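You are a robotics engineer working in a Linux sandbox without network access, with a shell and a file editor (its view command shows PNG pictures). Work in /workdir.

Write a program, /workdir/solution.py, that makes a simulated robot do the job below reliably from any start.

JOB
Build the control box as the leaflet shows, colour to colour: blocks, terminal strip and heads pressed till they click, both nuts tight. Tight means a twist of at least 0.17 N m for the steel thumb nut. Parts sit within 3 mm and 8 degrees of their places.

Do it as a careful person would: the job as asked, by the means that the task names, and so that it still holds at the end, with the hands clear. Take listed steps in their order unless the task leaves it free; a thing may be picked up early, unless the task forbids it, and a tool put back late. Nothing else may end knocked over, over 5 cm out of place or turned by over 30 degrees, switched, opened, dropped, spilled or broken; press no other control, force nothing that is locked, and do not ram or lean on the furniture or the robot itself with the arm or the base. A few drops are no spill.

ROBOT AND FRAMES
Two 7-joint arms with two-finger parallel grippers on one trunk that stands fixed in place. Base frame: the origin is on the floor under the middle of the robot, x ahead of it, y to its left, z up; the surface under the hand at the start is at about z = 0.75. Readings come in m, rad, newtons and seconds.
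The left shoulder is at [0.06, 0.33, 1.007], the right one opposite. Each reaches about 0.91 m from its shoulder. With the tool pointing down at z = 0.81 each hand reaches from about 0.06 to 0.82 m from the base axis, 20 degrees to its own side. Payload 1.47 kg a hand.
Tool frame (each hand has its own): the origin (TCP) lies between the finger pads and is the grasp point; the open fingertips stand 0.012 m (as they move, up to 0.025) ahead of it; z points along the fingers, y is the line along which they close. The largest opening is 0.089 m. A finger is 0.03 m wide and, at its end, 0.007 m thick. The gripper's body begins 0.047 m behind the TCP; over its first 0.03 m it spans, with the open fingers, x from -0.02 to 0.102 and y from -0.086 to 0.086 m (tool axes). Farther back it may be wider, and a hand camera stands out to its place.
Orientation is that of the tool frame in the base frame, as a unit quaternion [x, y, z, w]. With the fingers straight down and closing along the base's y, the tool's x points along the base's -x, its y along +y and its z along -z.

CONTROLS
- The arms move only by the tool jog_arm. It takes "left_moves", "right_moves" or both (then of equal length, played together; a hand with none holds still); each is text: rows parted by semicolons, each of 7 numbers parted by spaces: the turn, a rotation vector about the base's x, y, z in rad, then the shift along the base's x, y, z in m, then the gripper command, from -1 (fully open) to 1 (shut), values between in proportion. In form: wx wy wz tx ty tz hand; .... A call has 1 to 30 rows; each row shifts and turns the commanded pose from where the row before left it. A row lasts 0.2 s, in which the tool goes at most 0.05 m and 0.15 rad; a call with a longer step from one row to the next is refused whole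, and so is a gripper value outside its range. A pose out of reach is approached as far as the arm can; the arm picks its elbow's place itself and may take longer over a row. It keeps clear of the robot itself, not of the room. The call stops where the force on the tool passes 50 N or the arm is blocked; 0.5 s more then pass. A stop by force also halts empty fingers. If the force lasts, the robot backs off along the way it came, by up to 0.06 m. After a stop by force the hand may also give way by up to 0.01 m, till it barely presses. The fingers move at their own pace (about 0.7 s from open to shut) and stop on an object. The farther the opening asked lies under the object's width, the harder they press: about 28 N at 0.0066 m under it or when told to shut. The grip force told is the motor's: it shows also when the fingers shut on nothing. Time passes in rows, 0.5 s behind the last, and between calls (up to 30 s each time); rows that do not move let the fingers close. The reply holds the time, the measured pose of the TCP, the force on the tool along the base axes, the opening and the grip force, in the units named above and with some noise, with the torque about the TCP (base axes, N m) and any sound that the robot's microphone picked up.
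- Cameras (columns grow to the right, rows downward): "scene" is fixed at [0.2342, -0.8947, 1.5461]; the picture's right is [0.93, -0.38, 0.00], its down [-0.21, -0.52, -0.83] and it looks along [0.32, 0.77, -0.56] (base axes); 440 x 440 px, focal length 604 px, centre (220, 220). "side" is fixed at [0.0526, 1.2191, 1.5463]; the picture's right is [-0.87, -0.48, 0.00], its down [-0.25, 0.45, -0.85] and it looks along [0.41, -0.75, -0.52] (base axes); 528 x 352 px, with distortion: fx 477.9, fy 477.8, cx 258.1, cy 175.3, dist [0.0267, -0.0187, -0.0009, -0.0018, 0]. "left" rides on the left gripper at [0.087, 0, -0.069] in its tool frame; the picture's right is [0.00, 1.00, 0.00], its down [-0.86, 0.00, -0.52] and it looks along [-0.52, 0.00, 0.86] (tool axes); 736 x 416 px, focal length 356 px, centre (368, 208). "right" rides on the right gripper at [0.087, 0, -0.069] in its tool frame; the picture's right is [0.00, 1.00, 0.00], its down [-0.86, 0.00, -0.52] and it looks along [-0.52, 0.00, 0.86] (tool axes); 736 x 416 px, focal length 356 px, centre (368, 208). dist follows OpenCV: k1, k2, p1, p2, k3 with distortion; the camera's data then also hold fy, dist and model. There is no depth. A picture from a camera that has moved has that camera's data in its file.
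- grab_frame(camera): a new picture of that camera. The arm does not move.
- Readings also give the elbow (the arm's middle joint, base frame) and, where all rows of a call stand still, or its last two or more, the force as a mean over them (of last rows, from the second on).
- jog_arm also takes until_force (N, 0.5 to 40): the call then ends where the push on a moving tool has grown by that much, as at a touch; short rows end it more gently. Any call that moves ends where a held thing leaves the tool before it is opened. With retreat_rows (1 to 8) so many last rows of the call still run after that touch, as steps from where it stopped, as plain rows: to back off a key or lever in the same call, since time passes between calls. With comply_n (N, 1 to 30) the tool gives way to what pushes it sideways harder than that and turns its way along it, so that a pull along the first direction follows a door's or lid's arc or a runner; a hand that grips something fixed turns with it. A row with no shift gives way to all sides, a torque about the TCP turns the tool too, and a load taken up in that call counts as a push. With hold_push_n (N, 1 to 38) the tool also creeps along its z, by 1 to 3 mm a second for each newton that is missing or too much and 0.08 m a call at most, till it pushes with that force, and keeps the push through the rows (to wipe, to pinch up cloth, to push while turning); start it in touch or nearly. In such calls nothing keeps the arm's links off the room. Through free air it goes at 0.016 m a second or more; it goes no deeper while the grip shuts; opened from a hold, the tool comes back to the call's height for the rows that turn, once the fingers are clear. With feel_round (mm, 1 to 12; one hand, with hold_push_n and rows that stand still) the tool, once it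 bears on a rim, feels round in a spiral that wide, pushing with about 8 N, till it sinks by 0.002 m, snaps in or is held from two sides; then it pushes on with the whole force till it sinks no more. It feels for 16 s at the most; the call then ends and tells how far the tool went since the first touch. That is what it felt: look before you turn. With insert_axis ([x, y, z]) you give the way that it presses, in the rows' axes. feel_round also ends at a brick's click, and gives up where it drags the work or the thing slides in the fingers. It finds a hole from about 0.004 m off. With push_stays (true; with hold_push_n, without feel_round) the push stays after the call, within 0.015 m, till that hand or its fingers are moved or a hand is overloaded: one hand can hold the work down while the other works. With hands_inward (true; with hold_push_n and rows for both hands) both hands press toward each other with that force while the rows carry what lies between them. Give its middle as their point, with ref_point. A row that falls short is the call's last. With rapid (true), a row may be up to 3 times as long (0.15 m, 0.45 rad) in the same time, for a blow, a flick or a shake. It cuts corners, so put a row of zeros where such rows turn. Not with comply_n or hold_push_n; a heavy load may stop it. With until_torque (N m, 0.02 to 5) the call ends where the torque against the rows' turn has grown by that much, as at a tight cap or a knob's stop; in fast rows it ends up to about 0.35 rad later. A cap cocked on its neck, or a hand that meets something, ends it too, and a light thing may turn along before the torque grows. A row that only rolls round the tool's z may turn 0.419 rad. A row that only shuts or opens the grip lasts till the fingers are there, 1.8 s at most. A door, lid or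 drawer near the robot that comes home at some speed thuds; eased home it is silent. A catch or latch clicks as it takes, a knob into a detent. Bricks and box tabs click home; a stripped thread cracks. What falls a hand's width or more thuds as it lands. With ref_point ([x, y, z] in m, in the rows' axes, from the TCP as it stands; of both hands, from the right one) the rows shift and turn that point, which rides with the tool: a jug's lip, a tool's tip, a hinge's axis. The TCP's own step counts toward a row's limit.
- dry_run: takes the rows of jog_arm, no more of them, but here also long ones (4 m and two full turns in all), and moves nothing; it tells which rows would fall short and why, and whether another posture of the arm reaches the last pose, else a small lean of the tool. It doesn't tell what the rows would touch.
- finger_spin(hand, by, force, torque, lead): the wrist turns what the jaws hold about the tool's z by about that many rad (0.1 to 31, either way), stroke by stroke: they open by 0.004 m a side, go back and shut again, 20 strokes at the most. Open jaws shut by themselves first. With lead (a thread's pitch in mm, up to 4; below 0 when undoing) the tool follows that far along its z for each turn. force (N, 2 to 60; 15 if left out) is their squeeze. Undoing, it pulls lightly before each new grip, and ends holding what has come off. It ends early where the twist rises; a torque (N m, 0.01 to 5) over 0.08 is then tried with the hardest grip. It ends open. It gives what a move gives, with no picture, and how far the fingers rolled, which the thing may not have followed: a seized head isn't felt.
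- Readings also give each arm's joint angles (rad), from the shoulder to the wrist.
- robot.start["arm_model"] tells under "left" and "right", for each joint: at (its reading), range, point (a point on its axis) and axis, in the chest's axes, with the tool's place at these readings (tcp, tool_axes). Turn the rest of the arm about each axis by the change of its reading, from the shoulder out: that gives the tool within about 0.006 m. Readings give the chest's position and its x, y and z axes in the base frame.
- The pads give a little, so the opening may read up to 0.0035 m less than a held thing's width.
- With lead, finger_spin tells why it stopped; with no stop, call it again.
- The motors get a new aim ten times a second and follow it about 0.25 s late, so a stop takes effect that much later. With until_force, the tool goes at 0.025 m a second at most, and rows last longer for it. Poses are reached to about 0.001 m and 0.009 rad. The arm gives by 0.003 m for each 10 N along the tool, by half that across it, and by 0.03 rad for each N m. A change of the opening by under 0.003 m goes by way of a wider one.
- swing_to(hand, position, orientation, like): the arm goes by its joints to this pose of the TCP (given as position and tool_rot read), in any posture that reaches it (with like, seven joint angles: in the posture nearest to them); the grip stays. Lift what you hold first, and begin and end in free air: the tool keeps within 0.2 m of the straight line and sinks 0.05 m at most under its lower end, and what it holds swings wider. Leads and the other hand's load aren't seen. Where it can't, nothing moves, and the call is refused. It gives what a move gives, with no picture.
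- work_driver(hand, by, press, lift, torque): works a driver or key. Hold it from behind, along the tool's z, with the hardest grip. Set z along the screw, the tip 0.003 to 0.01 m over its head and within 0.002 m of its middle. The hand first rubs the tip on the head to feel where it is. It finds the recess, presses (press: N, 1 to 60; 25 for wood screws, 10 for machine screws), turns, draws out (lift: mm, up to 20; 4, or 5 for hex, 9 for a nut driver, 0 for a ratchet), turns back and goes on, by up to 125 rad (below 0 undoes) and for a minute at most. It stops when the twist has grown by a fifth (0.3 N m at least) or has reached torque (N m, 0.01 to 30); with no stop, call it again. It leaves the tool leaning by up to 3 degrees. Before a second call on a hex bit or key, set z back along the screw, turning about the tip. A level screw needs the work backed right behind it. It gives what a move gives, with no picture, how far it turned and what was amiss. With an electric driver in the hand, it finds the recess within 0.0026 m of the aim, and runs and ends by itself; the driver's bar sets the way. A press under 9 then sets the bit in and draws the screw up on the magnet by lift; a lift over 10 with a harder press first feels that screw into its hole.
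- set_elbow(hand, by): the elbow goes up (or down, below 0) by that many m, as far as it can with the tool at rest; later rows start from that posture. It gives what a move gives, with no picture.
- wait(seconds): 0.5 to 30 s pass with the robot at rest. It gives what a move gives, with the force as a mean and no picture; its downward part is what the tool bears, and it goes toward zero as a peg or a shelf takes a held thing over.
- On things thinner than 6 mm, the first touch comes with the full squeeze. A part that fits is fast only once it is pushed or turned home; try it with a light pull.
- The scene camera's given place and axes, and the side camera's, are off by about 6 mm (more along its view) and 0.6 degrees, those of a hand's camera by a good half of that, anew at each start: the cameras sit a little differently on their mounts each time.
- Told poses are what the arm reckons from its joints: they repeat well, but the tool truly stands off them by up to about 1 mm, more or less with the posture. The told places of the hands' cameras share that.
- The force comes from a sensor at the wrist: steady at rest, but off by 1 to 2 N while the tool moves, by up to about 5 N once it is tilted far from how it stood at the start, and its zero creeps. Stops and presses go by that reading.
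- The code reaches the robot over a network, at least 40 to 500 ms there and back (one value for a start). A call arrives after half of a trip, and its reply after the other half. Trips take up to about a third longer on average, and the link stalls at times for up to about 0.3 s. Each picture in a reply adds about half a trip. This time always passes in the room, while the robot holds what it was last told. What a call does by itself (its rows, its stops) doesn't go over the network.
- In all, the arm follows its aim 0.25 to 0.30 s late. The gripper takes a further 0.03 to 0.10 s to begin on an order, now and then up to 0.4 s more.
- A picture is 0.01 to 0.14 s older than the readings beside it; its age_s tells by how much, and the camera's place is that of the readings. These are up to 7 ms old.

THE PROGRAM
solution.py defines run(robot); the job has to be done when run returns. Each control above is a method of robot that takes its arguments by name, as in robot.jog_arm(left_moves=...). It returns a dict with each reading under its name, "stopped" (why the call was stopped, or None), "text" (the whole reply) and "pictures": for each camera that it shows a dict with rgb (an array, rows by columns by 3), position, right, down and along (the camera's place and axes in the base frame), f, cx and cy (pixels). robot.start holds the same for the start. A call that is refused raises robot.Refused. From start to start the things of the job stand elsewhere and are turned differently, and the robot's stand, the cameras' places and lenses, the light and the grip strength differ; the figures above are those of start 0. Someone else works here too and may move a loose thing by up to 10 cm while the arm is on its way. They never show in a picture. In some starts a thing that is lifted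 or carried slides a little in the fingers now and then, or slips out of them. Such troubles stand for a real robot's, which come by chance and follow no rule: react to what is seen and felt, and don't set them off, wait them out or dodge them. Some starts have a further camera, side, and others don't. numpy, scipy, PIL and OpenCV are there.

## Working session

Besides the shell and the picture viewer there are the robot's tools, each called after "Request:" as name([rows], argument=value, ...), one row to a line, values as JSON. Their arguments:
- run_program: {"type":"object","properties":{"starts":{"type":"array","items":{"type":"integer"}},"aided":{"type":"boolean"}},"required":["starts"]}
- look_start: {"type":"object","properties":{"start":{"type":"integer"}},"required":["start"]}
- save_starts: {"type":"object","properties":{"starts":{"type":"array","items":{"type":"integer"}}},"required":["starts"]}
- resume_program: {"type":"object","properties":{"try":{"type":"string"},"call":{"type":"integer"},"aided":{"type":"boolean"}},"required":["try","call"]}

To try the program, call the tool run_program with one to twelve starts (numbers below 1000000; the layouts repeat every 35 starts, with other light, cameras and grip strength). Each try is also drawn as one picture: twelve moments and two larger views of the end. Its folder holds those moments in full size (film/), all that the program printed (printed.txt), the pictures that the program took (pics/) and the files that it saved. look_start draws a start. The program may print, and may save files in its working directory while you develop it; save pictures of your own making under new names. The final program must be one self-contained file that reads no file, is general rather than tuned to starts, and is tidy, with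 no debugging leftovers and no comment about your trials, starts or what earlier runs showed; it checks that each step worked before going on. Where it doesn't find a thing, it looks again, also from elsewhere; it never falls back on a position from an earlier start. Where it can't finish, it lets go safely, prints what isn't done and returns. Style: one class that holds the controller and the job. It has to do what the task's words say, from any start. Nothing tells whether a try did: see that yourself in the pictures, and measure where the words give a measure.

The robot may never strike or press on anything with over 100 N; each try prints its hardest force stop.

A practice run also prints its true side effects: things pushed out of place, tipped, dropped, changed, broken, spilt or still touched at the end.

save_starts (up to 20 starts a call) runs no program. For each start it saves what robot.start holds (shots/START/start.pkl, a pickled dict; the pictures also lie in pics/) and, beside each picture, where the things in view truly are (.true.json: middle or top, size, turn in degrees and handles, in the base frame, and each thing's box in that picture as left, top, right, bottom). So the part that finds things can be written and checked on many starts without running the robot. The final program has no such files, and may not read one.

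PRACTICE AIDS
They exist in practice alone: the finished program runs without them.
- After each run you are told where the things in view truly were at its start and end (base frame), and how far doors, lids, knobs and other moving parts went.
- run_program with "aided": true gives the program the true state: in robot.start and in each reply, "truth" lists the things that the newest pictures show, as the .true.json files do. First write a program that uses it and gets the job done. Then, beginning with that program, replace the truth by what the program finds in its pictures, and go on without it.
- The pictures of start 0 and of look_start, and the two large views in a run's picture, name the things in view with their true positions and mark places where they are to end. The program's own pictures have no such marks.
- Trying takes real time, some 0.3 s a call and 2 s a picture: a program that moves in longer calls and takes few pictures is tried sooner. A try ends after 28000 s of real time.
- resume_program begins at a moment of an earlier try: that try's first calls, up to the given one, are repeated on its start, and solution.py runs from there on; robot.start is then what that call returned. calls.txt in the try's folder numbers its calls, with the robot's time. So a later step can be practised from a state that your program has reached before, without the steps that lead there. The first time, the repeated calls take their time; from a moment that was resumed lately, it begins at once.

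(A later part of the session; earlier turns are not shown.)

```bash
cd /workdir && grep -E "#(34[0-9]|350|37[0-9]|43[0-9]) " runs/029_start67/log.txt | cut -c1-220; ls runs/029_start67 | head -30; ls runs/029_start67/film; sed -n '436,440p' runs/029_start67/calls.txt | cut -c1-400
```

```text
      #340 finge l  t 747.1 [0.5551, 0.1662, 0.8322] F [0.2, -0.6, 0.3] gap 0.0357 q -0.5 0.5 0.9 2.0 -0.5 0.9 -2.4  {'fingers rolled': 2.007, 'strokes': 3}
      #341 finge l  t 767.7 [0.5547, 0.1664, 0.8316] F [-0.4, -0.6, 0.0] gap 0.0357 q -0.5 0.5 0.8 2.0 -0.5 0.9 -2.3  {'fingers rolled': 2.007, 'strokes': 3}
      #342 finge l  t 788.6 [0.5548, 0.1669, 0.8317] F [-0.3, -1.0, 0.2] gap 0.0357 q -0.4 0.5 0.8 2.0 -0.4 0.9 -2.2  {'fingers rolled': 2.007, 'strokes': 3}
      #343 finge l  t 809.3 [0.5538, 0.1663, 0.8309] F [0.0, -0.5, -0.3] gap 0.0357 q -0.4 0.5 0.7 2.0 -0.4 0.9 -2.1  {'fingers rolled': 2.007, 'strokes': 3}
      #344 finge l  t 830.0 [0.554, 0.1664, 0.8305] F [0.2, -0.9, 0.1] gap 0.0357 q -0.3 0.5 0.7 2.0 -0.4 0.9 -2.0  {'fingers rolled': 2.007, 'strokes': 3}
      #345 finge l  t 844.4 [0.5545, 0.1667, 0.8303] F [-0.4, -0.9, 0.4] gap 0.0357 q -0.5 0.5 0.9 2.0 -0.5 0.9 -2.9  {'fingers rolled': 2.007, 'strokes': 2}
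      #346 finge l  t 864.9 [0.5544, 0.1664, 0.8298] F [0.2, -0.9, 0.2] gap 0.0357 q -0.4 0.5 0.8 2.0 -0.5 0.9 -2.8  {'fingers rolled': 2.007, 'strokes': 2}
      #347 finge l  t 885.1 [0.5543, 0.1663, 0.8296] F [-0.3, -0.3, 0.3] gap 0.0357 q -0.4 0.5 0.8 2.0 -0.5 0.9 -2.7  {'fingers rolled': 2.007, 'strokes': 2}
      #348 finge l  t 905.6 [0.5547, 0.1665, 0.8295] F [0.4, -0.7, 0.2] gap 0.0357 q -0.2 0.4 0.6 2.0 -0.3 0.9 -1.9 the twist at the wrist rose to the torque asked for {'fingers rolled': 0.82, 'strokes': 2}
      #349 jog_a l 4 t 906.8 [0.5547, 0.1665, 0.8319] F [0.1, -0.4, 0.2] gap 0.0357 q -0.2 0.4 0.6 2.0 -0.3 0.9 -1.9  
      #350 finge l  t 918.3 [0.555, 0.1669, 0.8316] F [0.1, -0.5, 0.4] gap 0.0367 q -0.3 0.4 0.6 2.0 -0.3 0.8 -2.1 the twist at the wrist rose to the torque asked for {'fingers rolled': 0.017, 'strokes': 2}
      #370 jog_a l  t 950.3 [0.5672, -0.028, 0.8464] F [-0.1, -0.5, -0.4] gap 0.0241 q 0.4 0.7 0.3 1.5 -0.2 1.0 -0.2  
      #371 jog_a l 3 t 952.1 [0.5667, -0.0277, 0.8395] F [0.2, -1.1, 0.4] gap 0.0241 q 0.4 0.7 0.3 1.5 -0.2 1.0 -0.2 stopped in row 5 (left hand): TOUCH 
      #372 jog_a l  t 954.2 [0.5678, -0.0273, 0.8392] F [-0.5, -1.1, -2.0] gap 0.0235 q 0.0 0.8 0.8 1.5 -0.6 1.1 -2.7  
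      #373 jog_a l  t 955.7 [0.5671, -0.0275, 0.8398] F [0.3, -0.2, 0.5] gap 0.0309 q 0.0 0.8 0.8 1.5 -0.6 1.1 -2.7  
      #374 jog_a l  t 956.7 [0.5673, -0.0276, 0.8393] F [0.0, -0.2, 0.6] gap 0.0309 q 0.0 0.8 0.8 1.5 -0.6 1.1 -2.7  
      #375 jog_a l  t 958.8 [0.5647, -0.028, 0.8387] F [0.4, -0.8, 0.4] gap 0.0309 q -0.2 1.6 1.8 1.4 -1.6 1.8 -3.1  
      #376 jog_a l  t 960.1 [0.5642, -0.0277, 0.8392] F [-2.3, -0.4, 0.8] gap 0.0245 q -0.2 1.6 1.8 1.4 -1.6 1.8 -3.1  
      #377 jog_a l  t 961.0 [0.5642, -0.0277, 0.8392] F [-2.3, -0.4, 1.0] gap 0.0245 q -0.2 1.6 1.8 1.4 -1.6 1.8 -3.1  
      #378 jog_a l  t 962.3 [0.5645, -0.0273, 0.839] F [-0.1, -0.6, 0.5] gap 0.0309 q -0.2 1.6 1.8 1.4 -1.6 1.8 -3.1  
      #379 jog_a l  t 963.2 [0.5645, -0.0273, 0.839] F [0.0, -0.7, 0.3] gap 0.0309 q -0.2 1.6 1.8 1.4 -1.6 1.8 -3.1  
      #430 jog_a l  t 1018.8 [0.5644, -0.0277, 0.8346] F [-0.1, -0.6, 0.4] gap 0.0303 q -0.2 1.6 1.8 1.4 -1.6 1.8 -3.1  
      #431 jog_a l  t 1020.1 [0.5644, -0.0277, 0.8346] F [-0.3, -0.5, 0.5] gap 0.0245 q -0.2 1.6 1.8 1.4 -1.6 1.8 -3.1  
      #432 jog_a l  t 1021.0 [0.5644, -0.0277, 0.8346] F [-0.2, -0.6, 0.3] gap 0.0245 q -0.2 1.6 1.8 1.4 -1.6 1.8 -3.1  
      #433 jog_a l  t 1022.3 [0.5644, -0.0277, 0.8346] F [-0.2, -0.6, 0.5] gap 0.0303 q -0.2 1.6 1.8 1.4 -1.6 1.8 -3.1  
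      #434 jog_a l  t 1023.2 [0.5644, -0.0277, 0.8346] F [-0.2, -0.6, 0.2] gap 0.0303 q -0.2 1.6 1.8 1.4 -1.6 1.8 -3.1  
      #435 jog_a l  t 1024.2 [0.5644, -0.0277, 0.8346] F [-0.2, -0.6, 0.2] gap 0.0303 q -0.2 1.6 1.8 1.4 -1.6 1.8 -3.1  
      #436 jog_a l  t 1025.5 [0.5645, -0.0277, 0.8346] F [-0.4, -0.7, 0.1] gap 0.0245 q -0.2 1.6 1.8 1.4 -1.6 1.8 -3.1  
      #437 finge l  t 1047.5 [0.5609, -0.0286, 0.8341] F [-0.5, -0.3, 0.2] gap 0.036 q -0.2 1.3 1.4 1.5 -1.2 1.5 -1.9  {'fingers rolled': 2.007, 'strokes': 3}
      #438 finge l  t 1073.7 [0.5582, -0.0287, 0.8358] F [-1.2, -2.4, 1.4] gap 0.0561 q -0.2 1.1 1.2 1.5 -1.0 1.3 -1.9  {'fingers rolled': 2.007, 'strokes': 3}
!! SETBACK #438 in fit_part RuntimeError('the fingers lost the nut')
== thumb nut x97  #438 t 1074 cpu 47
      #439 jog_a l  t 1079.2 [0.4829, 0.0271, 1.0771] F [-0.1, -0.7, 0.2] gap 0.036 q -0.4 0.3 1.2 1.6 -0.3 1.5 0.2  
calls.txt
film
film.png
log.txt
pics
printed.txt
solution.py
v0007_look.pkl
v0010_look.pkl
v0013_look.pkl
v0016_look.pkl
v0019_look.pkl
v0022_look.pkl
v0025_look.pkl
v0028_look.pkl
v0033_look.pkl
v0036_look.pkl
v0039_look.pkl
v0042_look.pkl
v0045_look.pkl
v0048_look.pkl
v0051_look.pkl
v0054_look.pkl
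v0060_look.pkl
v0066_look.pkl
v0070_look.pkl
v0078_look.pkl
v0084_look.pkl
v0090_look.pkl
v0094_look.pkl
00_0s.png
01_46s.png
02_111s.png
03_158s.png
04_246s.png
05_386s.png
06_611s.png
07_809s.png
08_1019s.png
09_1192s.png
10_1470s.png
11_1736s.png
436 1025.5 s jog_arm
437 1047.5 s finger_spin
438 1073.7 s finger_spin
439 1079.2 s jog_arm
440 1081.5 s swing_to
```

```bash
cd /workdir && for d in runs/028_* runs/029_*; do echo $d; grep " finge " $d/log.txt | sed -E 's/the twist at the wrist rose to the torque asked for/TQ/; s/F \[[^]]*\]//' | cut -c1-170; done | head -120
```

```text
runs/028_start34
      #328 finge r  t 673.4 [0.4467, -0.0653, 0.8341]  gap 0.0372 q 0.4 0.2 0.2 2.2 -0.1 0.8 0.6  {'fingers rolled': 2.007, 'strokes': 2}
      #329 finge r  t 681.3 [0.4461, -0.0652, 0.8336]  gap 0.0372 q 0.6 0.2 0.0 2.2 -0.1 0.8 2.5  {'fingers rolled': 2.007, 'strokes': 2}
      #330 finge r  t 699.9 [0.4466, -0.0648, 0.8342]  gap 0.0367 q 0.5 0.2 0.1 2.2 -0.1 0.8 1.8 TQ {'fingers rolled': 0.175, 'strokes': 2}
      #332 finge r  t 714.9 [0.4472, -0.0641, 0.832]  gap 0.0367 q 0.6 0.2 0.0 2.2 -0.1 0.8 2.4 TQ {'fingers rolled': 0.419, 'strokes': 2}
runs/029_start47
      #523 finge l  t 1142.5 [0.5895, 0.0797, 0.836]  gap 0.0356 q -0.5 1.2 1.4 1.6 -1.2 1.4 -1.9  {'fingers rolled': 2.007, 'strokes': 3}
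      #524 finge l  t 1163.4 [0.5904, 0.0803, 0.8358]  gap 0.0356 q -0.5 1.0 1.3 1.6 -1.0 1.3 -1.9  {'fingers rolled': 2.007, 'strokes': 3}
      #525 finge l  t 1184.8 [0.5906, 0.0802, 0.8355]  gap 0.036 q -0.4 0.9 1.1 1.7 -0.9 1.1 -1.8  {'fingers rolled': 2.007, 'strokes': 3}
      #526 finge l  t 1206.0 [0.5902, 0.0795, 0.8351]  gap 0.0367 q -0.3 0.8 1.0 1.7 -0.7 1.1 -1.8  {'fingers rolled': 2.007, 'strokes': 3}
      #527 finge l  t 1220.3 [0.5916, 0.0799, 0.8344]  gap 0.0356 q -0.4 0.8 1.0 1.7 -0.8 1.1 -2.7  {'fingers rolled': 2.007, 'strokes': 2}
      #528 finge l  t 1240.8 [0.5912, 0.08, 0.834]  gap 0.0356 q -0.3 0.8 0.9 1.7 -0.7 1.0 -2.7  {'fingers rolled': 2.007, 'strokes': 2}
      #529 finge l  t 1261.2 [0.5915, 0.08, 0.8335]  gap 0.0356 q -0.3 0.7 0.9 1.7 -0.6 1.0 -2.6  {'fingers rolled': 2.007, 'strokes': 2}
      #530 finge l  t 1281.6 [0.5913, 0.0806, 0.8333]  gap 0.0356 q -0.2 0.7 0.8 1.7 -0.6 1.0 -2.5  {'fingers rolled': 2.007, 'strokes': 2}
      #531 finge l  t 1302.3 [0.5906, 0.0804, 0.8324]  gap 0.0356 q -0.2 0.7 0.8 1.7 -0.5 1.0 -2.4  {'fingers rolled': 2.007, 'strokes': 2}
      #532 finge l  t 1322.6 [0.5904, 0.0806, 0.8321]  gap 0.0356 q -0.2 0.7 0.7 1.7 -0.5 1.0 -2.3  {'fingers rolled': 2.007, 'strokes': 3}
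      #533 finge l  t 1343.3 [0.5913, 0.0805, 0.832]  gap 0.0356 q -0.1 0.7 0.7 1.7 -0.5 1.0 -2.2  {'fingers rolled': 2.007, 'strokes': 3}
      #534 finge l  t 1363.9 [0.59, 0.0807, 0.8316]  gap 0.0356 q -0.1 0.6 0.7 1.7 -0.5 1.0 -2.1  {'fingers rolled': 2.007, 'strokes': 3}
      #535 finge l  t 1385.2 [0.59, 0.0811, 0.8313]  gap 0.0356 q -0.1 0.6 0.6 1.7 -0.4 1.0 -2.0  {'fingers rolled': 2.007, 'strokes': 3}
      #536 finge l  t 1406.7 [0.59, 0.0808, 0.8314]  gap 0.0356 q -0.0 0.6 0.6 1.7 -0.4 1.0 -1.9  {'fingers rolled': 2.007, 'strokes': 3}
      #537 finge l  t 1421.0 [0.5911, 0.0808, 0.8308]  gap 0.0356 q -0.2 0.7 0.7 1.7 -0.5 1.0 -2.8  {'fingers rolled': 2.007, 'strokes': 2}
      #538 finge l  t 1441.5 [0.5901, 0.0815, 0.8304]  gap 0.0356 q -0.1 0.7 0.7 1.7 -0.5 1.0 -2.7  {'fingers rolled': 2.007, 'strokes': 2}
      #539 finge l  t 1461.9 [0.59, 0.0824, 0.8298]  gap 0.0356 q -0.1 0.7 0.7 1.7 -0.5 1.0 -2.6  {'fingers rolled': 2.007, 'strokes': 2}
      #540 finge l  t 1482.8 [0.5897, 0.0827, 0.8293]  gap 0.0356 q -0.1 0.7 0.7 1.7 -0.5 1.0 -2.5  {'fingers rolled': 2.007, 'strokes': 2}
      #541 finge l  t 1510.0 [0.589, 0.0826, 0.8295]  gap 0.0356 q -0.1 0.6 0.6 1.7 -0.5 1.0 -2.4 TQ {'fingers rolled': 1.379, 'strokes': 3}
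      #543 finge l  t 1522.7 [0.5891, 0.0828, 0.8315]  gap 0.036 q -0.1 0.6 0.7 1.7 -0.5 1.0 -2.5 TQ {'fingers rolled': 0.017, 'strokes': 2}
      #633 finge r  t 1688.8 [0.5894, -0.1119, 0.836]  gap 0.036 q 0.2 0.5 0.3 1.8 -0.2 0.9 0.5  {'fingers rolled': 2.007, 'strokes': 2}
      #634 finge r  t 1697.0 [0.5895, -0.1112, 0.8357]  gap 0.0367 q 0.5 0.5 -0.2 1.8 0.1 0.9 2.3  {'fingers rolled': 2.007, 'strokes': 2}
      #635 finge r  t 1718.5 [0.5893, -0.1112, 0.8353]  gap 0.0367 q 0.6 0.5 -0.2 1.8 0.1 0.9 2.2  {'fingers rolled': 2.007, 'strokes': 3}
      #636 finge r  t 1739.7 [0.5889, -0.111, 0.8354]  gap 0.0367 q 0.6 0.5 -0.2 1.8 0.1 0.9 1.7 TQ {'fingers rolled': 1.361, 'strokes': 3}
      #638 finge r  t 1753.4 [0.5884, -0.1113, 0.8318]  gap 0.036 q 0.6 0.5 -0.2 1.8 0.1 0.9 1.8 TQ {'fingers rolled': 0.017, 'strokes': 2}
runs/029_start49
      #431 finge l  t 924.7 [0.5629, 0.252, 0.8362]  gap 0.036 q -0.3 0.3 0.5 2.1 -0.2 0.8 -2.5  {'fingers rolled': 2.007, 'strokes': 2}
      #432 finge l  t 946.0 [0.5598, 0.2508, 0.8359]  gap 0.0368 q -0.4 0.4 0.6 2.1 -0.3 0.8 -2.3  {'fingers rolled': 2.007, 'strokes': 3}
      #433 finge l  t 967.9 [0.5594, 0.2512, 0.8346]  gap 0.036 q -0.5 0.4 0.7 2.1 -0.3 0.8 -2.2  {'fingers rolled': 2.007, 'strokes': 3}
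      #434 finge l  t 989.4 [0.5595, 0.252, 0.8338]  gap 0.036 q -0.5 0.4 0.6 2.0 -0.3 0.8 -2.1  {'fingers rolled': 2.007, 'strokes': 3}
      #435 finge l  t 1003.4 [0.5592, 0.2519, 0.8337]  gap 0.0356 q -0.6 0.4 0.8 2.0 -0.4 0.9 -3.0  {'fingers rolled': 2.007, 'strokes': 2}
      #436 finge l  t 1023.9 [0.5588, 0.2519, 0.8333]  gap 0.0356 q -0.5 0.4 0.7 2.0 -0.4 0.8 -2.9  {'fingers rolled': 2.007, 'strokes': 2}
      #437 finge l  t 1044.3 [0.5594, 0.2529, 0.8333]  gap 0.0356 q -0.5 0.4 0.7 2.0 -0.3 0.8 -2.8  {'fingers rolled': 2.007, 'strokes': 2}
      #438 finge l  t 1064.7 [0.5592, 0.2526, 0.8333]  gap 0.0356 q -0.5 0.4 0.7 2.0 -0.3 0.8 -2.7  {'fingers rolled': 2.007, 'strokes': 2}
      #439 finge l  t 1084.8 [0.559, 0.2528, 0.8323]  gap 0.0356 q -0.4 0.4 0.6 2.1 -0.3 0.8 -2.6  {'fingers rolled': 2.007, 'strokes': 2}
      #440 finge l  t 1105.2 [0.559, 0.2533, 0.8322]  gap 0.0356 q -0.4 0.4 0.6 2.1 -0.3 0.8 -2.5  {'fingers rolled': 2.007, 'strokes': 3}
      #441 finge l  t 1125.5 [0.558, 0.2531, 0.8322]  gap 0.0356 q -0.5 0.4 0.7 2.1 -0.4 0.8 -2.3  {'fingers rolled': 2.007, 'strokes': 3}
      #442 finge l  t 1146.3 [0.557, 0.2532, 0.8318]  gap 0.0356 q -0.5 0.4 0.7 2.1 -0.3 0.8 -2.3  {'fingers rolled': 2.007, 'strokes': 3}
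      #443 finge l  t 1166.9 [0.5572, 0.2532, 0.8314]  gap 0.0356 q -0.4 0.4 0.6 2.0 -0.3 0.8 -2.1  {'fingers rolled': 2.007, 'strokes': 3}
      #444 finge l  t 1181.7 [0.5573, 0.2539, 0.8312]  gap 0.0356 q -0.6 0.4 0.8 2.0 -0.5 0.9 -3.0  {'fingers rolled': 2.007, 'strokes': 2}
      #445 finge l  t 1201.8 [0.5577, 0.2543, 0.8308]  gap 0.0356 q -0.6 0.4 0.8 2.0 -0.4 0.9 -2.9  {'fingers rolled': 2.007, 'strokes': 2}
      #446 finge l  t 1221.9 [0.5575, 0.2539, 0.8304]  gap 0.0356 q -0.5 0.4 0.7 2.0 -0.4 0.9 -2.8  {'fingers rolled': 2.007, 'strokes': 2}
      #447 finge l  t 1241.4 [0.5569, 0.2539, 0.8308]  gap 0.0356 q -0.5 0.4 0.7 2.1 -0.4 0.8 -2.8  {'fingers rolled': 2.007, 'strokes': 2}
      #448 finge l  t 1261.8 [0.557, 0.2539, 0.8301]  gap 0.0356 q -0.5 0.4 0.7 2.1 -0.3 0.8 -2.7  {'fingers rolled': 2.007, 'strokes': 2}
      #449 finge l  t 1288.7 [0.5571, 0.2542, 0.8296]  gap 0.0356 q -0.6 0.4 0.8 2.1 -0.4 0.8 -2.4 TQ {'fingers rolled': 1.588, 'strokes': 4}
      #451 finge l  t 1301.1 [0.557, 0.2547, 0.8318]  gap 0.036 q -0.6 0.4 0.8 2.1 -0.4 0.8 -2.6 TQ {'fingers rolled': 0.017, 'strokes': 2}
      #541 finge r  t 1452.2 [0.5792, 0.0613, 0.8333]  gap 0.0368 q 0.5 0.8 0.3 1.3 -0.2 1.1 0.5  {'fingers rolled': 2.007, 'strokes': 2}
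      #542 finge r  t 1460.2 [0.578, 0.0611, 0.8334]  gap 0.0368 q 0.8 0.8 -0.2 1.3 0.1 1.1 2.3  {'fingers rolled': 2.007, 'strokes': 2}
      #543 finge r  t 1480.6 [0.5782, 0.0605, 0.8333]  gap 0.036 q 0.7 0.8 -0.1 1.3 0.1 1.1 1.8 TQ {'fingers rolled': 0.89, 'strokes': 3}
      #545 finge r  t 1492.8 [0.5779, 0.0605, 0.8324]  gap 0.036 q 0.7 0.8 -0.1 1.3 0.1 1.1 2.0 TQ {'fingers rolled': 0.017, 'strokes': 2}
runs/029_start53
      #400 finge l  t 711.9 [0.5622, 0.0937, 0.8335]  gap 0.0356 q -0.6 1.3 1.5 1.8 -1.3 1.5 -1.9  {'fingers rolled': 2.007, 'strokes': 3}
      #401 finge l  t 733.3 [0.5641, 0.0935, 0.8325]  gap 0.0356 q -0.6 1.1 1.4 1.8 -1.1 1.3 -1.9  {'fingers rolled': 2.007, 'strokes': 3}
      #402 finge l  t 754.4 [0.5637, 0.0933, 0.8322]  gap 0.0356 q -0.5 0.9 1.2 1.8 -0.9 1.1 -1.8  {'fingers rolled': 2.007, 'strokes': 3}
      #403 finge l  t 775.2 [0.564, 0.0935, 0.8316]  gap 0.0356 q -0.5 0.8 1.1 1.8 -0.8 1.1 -1.8  {'fingers rolled': 2.007, 'strokes': 3}
      #404 finge l  t 789.7 [0.5638, 0.0938, 0.8313]  gap 0.0356 q -0.5 0.8 1.1 1.8 -0.8 1.1 -2.7  {'fingers rolled': 2.007, 'strokes': 2}
      #405 finge l  t 809.9 [0.5635, 0.0937, 0.8314]  gap 0.0356 q -0.4 0.7 1.0 1.8 -0.7 1.0 -2.7  {'fingers rolled': 2.007, 'strokes': 2}
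      #406 finge l  t 829.9 [0.5643, 0.0938, 0.8311]  gap 0.0356 q -0.4 0.7 1.0 1.8 -0.7 1.0 -2.6  {'fingers rolled': 2.007, 'strokes': 2}
      #407 finge l  t 850.5 [0.5636, 0.0941, 0.8306]  gap 0.0356 q -0.3 0.7 0.9 1.8 -0.6 1.0 -2.5  {'fingers rolled': 2.007, 'strokes': 2}
      #408 finge l  t 871.1 [0.5641, 0.094, 0.8306]  gap 0.0356 q -0.3 0.6 0.8 1.8 -0.6 1.0 -2.5  {'fingers rolled': 2.007, 'strokes': 2}
      #409 finge l  t 891.9 [0.5626, 0.0941, 0.83]  gap 0.0356 q -0.3 0.6 0.8 1.8 -0.5 1.0 -2.4  {'fingers rolled': 2.007, 'strokes': 3}
      #410 finge l  t 912.4 [0.5631, 0.0942, 0.83]  gap 0.0356 q -0.2 0.6 0.8 1.8 -0.5 0.9 -2.3  {'fingers rolled': 2.007, 'strokes': 3}
      #411 finge l  t 932.9 [0.5641, 0.095, 0.83]  gap 0.0356 q -0.2 0.6 0.7 1.8 -0.5 0.9 -2.2  {'fingers rolled': 2.007, 'strokes': 3}
      #412 finge l  t 954.4 [0.5627, 0.0952, 0.8298]  gap 0.0356 q -0.2 0.6 0.7 1.8 -0.5 0.9 -2.1  {'fingers rolled': 2.007, 'strokes': 3}
      #413 finge l  t 975.5 [0.5622, 0.0949, 0.8299]  gap 0.0356 q -0.1 0.5 0.6 1.8 -0.4 0.9 -2.0  {'fingers rolled': 2.007, 'strokes': 3}
      #414 finge l  t 989.6 [0.5631, 0.095, 0.8299]  gap 0.0356 q -0.3 0.6 0.8 1.8 -0.6 0.9 -2.8  {'fingers rolled': 2.007, 'strokes': 2}
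      #415 finge l  t 1009.6 [0.5621, 0.0958, 0.8298]  gap 0.0356 q -0.2 0.6 0.8 1.9 -0.5 0.9 -2.8  {'fingers rolled': 2.007, 'strokes': 2}
      #416 finge l  t 1030.2 [0.5622, 0.096, 0.8298]  gap 0.0356 q -0.2 0.6 0.8 1.9 -0.5 0.9 -2.7  {'fingers rolled': 2.007, 'strokes': 2}
      #417 finge l  t 1050.0 [0.5622, 0.0962, 0.8299]  gap 0.0356 q -0.0 0.5 0.5 1.9 -0.3 0.8 -1.6 TQ {'fingers rolled': 0.698, 'strokes': 2}
      #419 finge l  t 1062.8 [0.5621, 0.0965, 0.8319]  gap 0.036 q -0.1 0.5 0.6 1.9 -0.4 0.9 -1.8 TQ {'fingers rolled': 0.017, 'strokes': 2}
      #506 finge l  t 1182.7 [0.5598, -0.1, 0.8353]  gap 0.0367 q 0.1 1.3 1.3 1.2 -1.2 1.5 -1.9  {'fingers rolled': 2.007, 'strokes': 3}
      #507 finge l  t 1204.1 [0.5586, -0.1004, 0.8352]  gap 0.0364 q 0.1 1.1 1.1 1.2 -1.0 1.3 -1.9  {'fingers rolled': 2.007, 'strokes': 3}
      #508 finge l  t 1225.5 [0.5593, -0.1, 0.8348]  gap 0.0356 q 0.2 1.0 0.9 1.3 -0.8 1.2 -1.8  {'fingers rolled': 2.007, 'strokes': 3}
      #509 finge l  t 1246.3 [0.5591, -0.0997, 0.8346]  gap 0.0356 q 0.2 0.9 0.8 1.3 -0.7 1.2 -1.7  {'fingers rolled': 2.007, 'strokes': 3}
      #510 finge l  t 1260.2 [0.5585, -0.0995, 0.8342]  gap 0.0356 q 0.2 1.0 0.9 1.3 -0.7 1.2 -2.7  {'fingers rolled': 2.007, 'strokes': 2}
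      #511 finge l  t 1280.4 [0.5574, -0.0989, 0.8334]  gap 0.0356 q 0.2 0.9 0.8 1.3 -0.7 1.2 -2.6  {'fingers rolled': 2.007, 'strokes': 2}
      #512 finge l  t 1300.7 [0.5588, -0.0995, 0.8337]  gap 0.0356 q 0.2 0.9 0.8 1.3 -0.6 1.1 -2.5  {'fingers rolled': 2.007, 'strokes': 2}
      #513 finge l  t 1321.6 [0.5579, -0.0996, 0.8336]  gap 0.0356 q 0.3 0.9 0.7 1.3 -0.6 1.1 -2.4  {'fingers rolled': 2.007, 'strokes': 2}
      #514 finge l  t 1342.2 [0.5581, -0.0991, 0.8329]  gap 0.0356 q 0.3 0.9 0.7 1.3 -0.6 1.1 -2.3  {'fingers rolled': 2.007, 'strokes': 2}
      #515 finge l  t 1363.0 [0.5584, -0.0992, 0.8333]  gap 0.0356 q 0.3 0.9 0.6 1.3 -0.5 1.1 -2.2  {'fingers rolled': 2.007, 'strokes': 3}
      #516 finge l  t 1384.1 [0.5584, -0.0993, 0.8325]  gap 0.0356 q 0.3 0.9 0.6 1.3 -0.5 1.1 -2.1  {'fingers rolled': 2.007, 'strokes': 3}
      #517 finge l  t 1404.6 [0.5584, -0.0995, 0.8324]  gap 0.0356 q 0.3 0.9 0.6 1.3 -0.5 1.1 -2.0  {'fingers rolled': 2.007, 'strokes': 3}
      #518 finge l  t 1426.1 [0.5578, -0.0982, 0.8321]  gap 0.0356 q 0.4 0.8 0.5 1.3 -0.4 1.1 -1.9  {'fingers rolled': 2.007, 'strokes': 3}
      #519 finge l  t 1447.8 [0.5563, -0.0983, 0.8318]  gap 0.0356 q 0.4 0.8 0.5 1.3 -0.4 1.1 -1.8  {'fingers rolled': 2.007, 'strokes': 3}
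      #520 finge l  t 1461.9 [0.5558, -0.0979, 0.8311]  gap 0.0356 q 0.3 0.9 0.7 1.3 -0.5 1.1 -2.7  {'fingers rolled': 2.007, 'strokes': 2}
      #521 finge l  t 1482.5 [0.5559, -0.097, 0.8315]  gap 0.0356 q 0.3 0.9 0.6 1.3 -0.5 1.1 -2.6  {'fingers rolled': 2.007, 'strokes': 2}
      #522 finge l  t 1503.1 [0.5545, -0.0967, 0.8318]  gap 0.0356 q 0.3 0.9 0.6 1.3 -0.5 1.1 -2.5  {'fingers rolled': 2.007, 'strokes': 2}
      #523 finge l  t 1522.8 [0.5537, -0.0972, 0.8312]  gap 0.0364 q 0.3 0.9 0.6 1.3 -0.5 1.1 -2.4  {'fingers rolled': 2.007, 'strokes': 2}
      #524 finge l  t 1543.1 [0.5542, -0.0965, 0.8303]  gap 0.0356 q 0.3 0.9 0.6 1.3 -0.5 1.1 -2.3  {'fingers rolled': 2.007, 'strokes': 2}
      #525 finge l  t 1554.8 [0.5544, -0.0965, 0.8301]  gap 0.0356 q 0.3 0.9 0.6 1.3 -0.5 1.1 -2.5 TQ {'fingers rolled': 0.017, 'strokes': 2}
      #527 finge l  t 1576.0 [0.5542, -0.0962, 0.8325]  gap 0.036 q 0.3 0.8 0.5 1.3 -0.4 1.1 -2.1 TQ {'fingers rolled': 0.419, 'strokes': 2}
runs/029_start63
      #1257 finge r  t 3146.3 [0.576, -0.0818, 0.8342]  gap 0.0359 q 0.2 0.5 0.3 1.7 -0.2 0.9 0.5  {'fingers rolled': 2.007, 'strokes': 2}
      #1258 finge r  t 3154.7 [0.5757, -0.0821, 0.8338]  gap 0.0367 q 0.6 0.5 -0.2 1.7 0.1 0.9 2.3  {'fingers rolled': 2.007, 'strokes': 2}
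      #1259 finge r  t 3174.8 [0.5756, -0.0815, 0.8337]  gap 0.0359 q 0.7 0.5 -0.2 1.7 0.1 0.9 2.2 TQ {'fingers rolled': 0.908, 'strokes': 3}
      #1261 finge r  t 3187.5 [0.5757, -0.0811, 0.8318]  gap 0.0359 q 0.7 0.5 -0.2 1.7 0.1 0.9 2.3 TQ {'fingers rolled': 0.017, 'strokes': 2}
      #1550 finge r  t 3948.2 [0.5749, 0.1133, 0.8341]  gap 0.0367 q 0.7 0.9 0.1 1.1 -0.1 1.2 0.5  {'fingers rolled': 2.007, 'strokes': 2}
      #1551 finge r  t 3956.4 [0.5747, 0.1111, 0.8333]  gap 0.0367 q 0.9 0.9 -0.3 1.1 0.2 1.2 2.4  {'fingers rolled': 2.007, 'strokes': 2}
      #1552 finge r  t 3977.6 [0.5738, 0.1115, 0.8338]  gap 0.0367 q 0.8 0.9 -0.1 1.1 0.1 1.2 1.4 TQ {'fingers rolled': 0.698, 'strokes': 2}
      #1554 finge r  t 3991.1 [0.574, 0.1114, 0.8319]  gap 0.0359 q 0.8 0.9 -0.1 1.1 0.1 1.2 1.6 TQ {'fingers rolled': 0.017, 'strokes': 2}
runs/029_start65
      #372 finge l  t 645.0 [0.5311, -0.0033, 0.8337]  gap 0.0369 q -0.4 1.3 1.5 1.7 -1.3 1.5 -1.9  {'fingers rolled': 2.007, 'strokes': 3}
      #373 finge l  t 665.9 [0.5318, -0.0032, 0.8327]  gap 0.0369 q -0.3 1.1 1.3 1.7 -1.1 1.3 -1.9  {'fingers rolled': 2.007, 'strokes': 3}
      #374 finge l  t 687.1 [0.5323, -0.0034, 0.8322]  gap 0.0357 q -0.3 0.9 1.2 1.7 -0.9 1.1 -1.8  {'fingers rolled': 2.007, 'strokes': 3}
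      #375 finge l  t 708.5 [0.5323, -0.0032, 0.8325]  gap 0.0357 q -0.2 0.8 1.0 1.7 -0.8 1.1 -1.8  {'fingers rolled': 2.007, 'strokes': 3}
      #376 finge l  t 723.0 [0.5332, -0.0028, 0.8323]  gap 0.0357 q -0.2 0.8 1.1 1.7 -0.8 1.1 -2.7  {'fingers rolled': 2.007, 'strokes': 2}
      #377 finge l  t 743.3 [0.532, -0.0026, 0.8327]  gap 0.0357 q -0.2 0.8 1.0 1.7 -0.7 1.0 -2.7  {'fingers rolled': 2.007, 'strokes': 2}
      #378 finge l  t 763.4 [0.5321, -0.0031, 0.8322]  gap 0.0357 q -0.1 0.7 0.9 1.7 -0.7 1.0 -2.6  {'fingers rolled': 2.007, 'strokes': 2}
      #379 finge l  t 783.4 [0.532, -0.0034, 0.8314]  gap 0.0357 q -0.1 0.7 0.9 1.7 -0.6 1.0 -2.5  {'fingers rolled': 2.007, 'strokes': 2}
      #380 finge l  t 803.8 [0.5313, -0.003, 0.8319]  gap 0.0357 q -0.1 0.7 0.8 1.7 -0.6 1.0 -2.4  {'fingers rolled': 2.007, 'strokes': 2}
      #381 finge l  t 824.2 [0.5317, -0.0022, 0.8321]  gap 0.0357 q -0.0 0.7 0.8 1.7 -0.5 1.0 -2.3  {'fingers rolled': 2.007, 'strokes': 3}
      #382 finge l  t 844.8 [0.5314, -0.0026, 0.8318]  gap 0.0357 q -0.0 0.7 0.8 1.7 -0.5 1.0 -2.2  {'fingers rolled': 2.007, 'strokes': 3}
      #383 finge l  t 865.4 [0.5318, -0.0018, 0.8307]  gap 0.0357 q 0.0 0.6 0.7 1.7 -0.5 1.0 -2.1  {'fingers rolled': 2.007, 'strokes': 3}
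      #384 finge l  t 885.9 [0.5306, -0.0017, 0.8307]  gap 0.0357 q 0.0 0.6 0.7 1.7 -0.5 1.0 -2.0  {'fingers rolled': 2.007, 'strokes': 3}
```

```bash
cd /workdir && cat dev/env.py dev/x.py; grep -n "SIDES\b" src/a_geom.py src/e_room.py | head -5; grep -E "look|exam|search" runs/029_start47/log.txt | awk '/#66[0-9] look/{f=1} f' | head -30 | cut -c1-120
```

```text
import sys,glob,time,pickle; sys.path.insert(0,'/workdir')
from vw import load,sheet
for f in sorted(glob.glob('/workdir/src/*.py')): exec(compile(open(f).read(),f,'exec'))
np.set_printoptions(precision=4,suppress=True,linewidth=200)
KINDS=[BASE]+list({k.name:k for k,_ in STEPS}.values())
TN={'base':'control box base','cover':'control box cover','red block':'contact block','green block':'contact block','blue block':'contact block','thumb nut':'steel thumb nut','collar':'button collar','mushroom head':'stop mushroom','start head':'start button head'}
def mv(v,mount=CAMERA): return make_view(v['cam'],v['read'][v['hand']+'_position'],v['read'][v['hand']+'_finger_gap'],mount)
def overlay(view,bodies,half=None,size=360,reach=2):
    P=pixels_of(view,carry(inverse(view.pose)@bodies[0][1],bodies[0][0].points)).clip(0,[735,415]);(u,v)=(P.min(0)+P.max(0))/2
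    half=half or np.ptp(P,axis=0).max()*.6+8
    k=size/(2*half);M=np.array([[-k,0,size/2+k*u],[0,-k,size/2+k*v]])
    im=(255*np.clip(cv2.warpAffine(view.image,M,(size,size),flags=cv2.INTER_CUBIC)/255,0,1)**.7).astype(np.uint8)
    e=match_edges(view,bodies+[view.fingers],reach)
    for p,w,b in zip(e.pixels,e.weight,e.border): cv2.circle(im,tuple(np.round(M@[*p,1]*16).astype(int)),14,(255,0,255) if w>.2 else (0,255,255) if b else (255,255,255),-1,cv2.LINE_AA,4)
    return im
PAL=np.array([[117,150,128],[0,0,0],[220,220,220],[255,0,0],[0,200,0],[0,0,255],[255,128,0],[255,255,0]],np.uint8)
KN={k.name:k for k in KINDS}
def looks(run): return sorted(int(f[-13:-9]) for f in glob.glob(f'/workdir/runs/{run}/v*_look.pkl'))
def look(run,n,cls=None):
    """-> builder restored at that picture, view, raw dict"""
    n=[k for k in looks(run) if k>=n][0]
    v=pickle.load(open(f'/workdir/runs/{run}/v{n:04d}_look.pkl','rb'));v['cam']['rgb']=cv2.imdecode(v['cam']['rgb'],-1);v['n']=n
    b=(cls or BoxBuilder)(Record(start=v['read'],Refused=KeyError));d=v['state'];vars(b).update(d)
    b.things=[Record(**{**t,'kind':KN[t['kind']],'seat':t['seat'] if t['step'] is None else STEPS[t['step']][1]}) for t in d['things']]
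    b.anchor=None if d['anchor'] is None else b.things[d['anchor']];b.held=None if d['held'] is None else b.things[d['held']]
    b.last_view=view=mv(v,b.mounts[b.hand]);return b,view,v
def label(im,t):
    im=np.ascontiguousarray(im);cv2.putText(im,t,(3,13),0,.45,(0,0,0),3,cv2.LINE_AA);cv2.putText(im,t,(3,13),0,.45,(255,255,255),1,cv2.LINE_AA);return im
exec(open('/workdir/dev/env.py').read())
def cases(pat='022_*'):
    for f in sorted(glob.glob(f'/workdir/runs/{pat}/x*.pkl')):
        name,line=pickle.load(open(f,'rb'));yield f.split('/')[-2],int(f[-8:-4]),name,line
def scene(run,n):
    name,line=pickle.load(open(f'/workdir/runs/{run}/x{n:04d}.pkl','rb'));S=[];T=[]
    for k in [k for k in looks(run) if k<=n][-3:]:
        b,view,v=look(run,k);S.append((view,[(o.kind.mesh,o.pose) for o in b.standing()]));T+=[t for t in v['truth'] or [] if t['name']==TN.get(name,name)]
    d=lambda t:np.linalg.norm(line-t['centre'],axis=1).min()
    t=min(T,key=d) if T else None
    return S,KN[name],line,t if t and d(t)<.02 else None
def crop(view,p,size=200,half=.035,pal=False):
    q=carry(inverse(view.pose),p);u,v=pixels_of(view,q);k=size/(2*half*view.focal/q[2]);M=np.array([[-k,0,size/2+k*u],[0,-k,size/2+k*v]])
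    if pal: return cv2.warpAffine(PAL[view.classes],M,(size,size),flags=cv2.INTER_NEAREST)
    return (255*np.clip(cv2.warpAffine(view.image,M,(size,size),flags=cv2.INTER_CUBIC)/255,0,1)**.8).astype(np.uint8)
def grid(ims,w):
    ims=ims+[np.zeros_like(ims[0])]*(-len(ims)%w);cv2.imwrite('/tmp/a.png',np.vstack([np.hstack(ims[i:i+w]) for i in range(0,len(ims),w)])[...,::-1])
src/e_room.py:58:SIDES = {"left": 1, "right": -1}
    #663 look 
    #667 look 
  search collar(0.6766 -0.3116 0.7498 y0.0 t0.0)
    #677 look 
    #681 look 
    #685 look 
    #690 look 
  * exam collar 0.00
    #694 look 
    #698 look 
    #702 look 
    #707 look 
  * exam collar 0.00
    #711 look 
    #715 look 
    #719 look 
    #723 look 
  * exam collar 0.00
    #729 look 
    #733 look 
    #737 look 
    #743 look 
    #748 look 
  * exam collar 0.00
    #752 look 
    #756 look 
    #760 look 
    #765 look 
  * exam collar 0.00
    #769 look 
```

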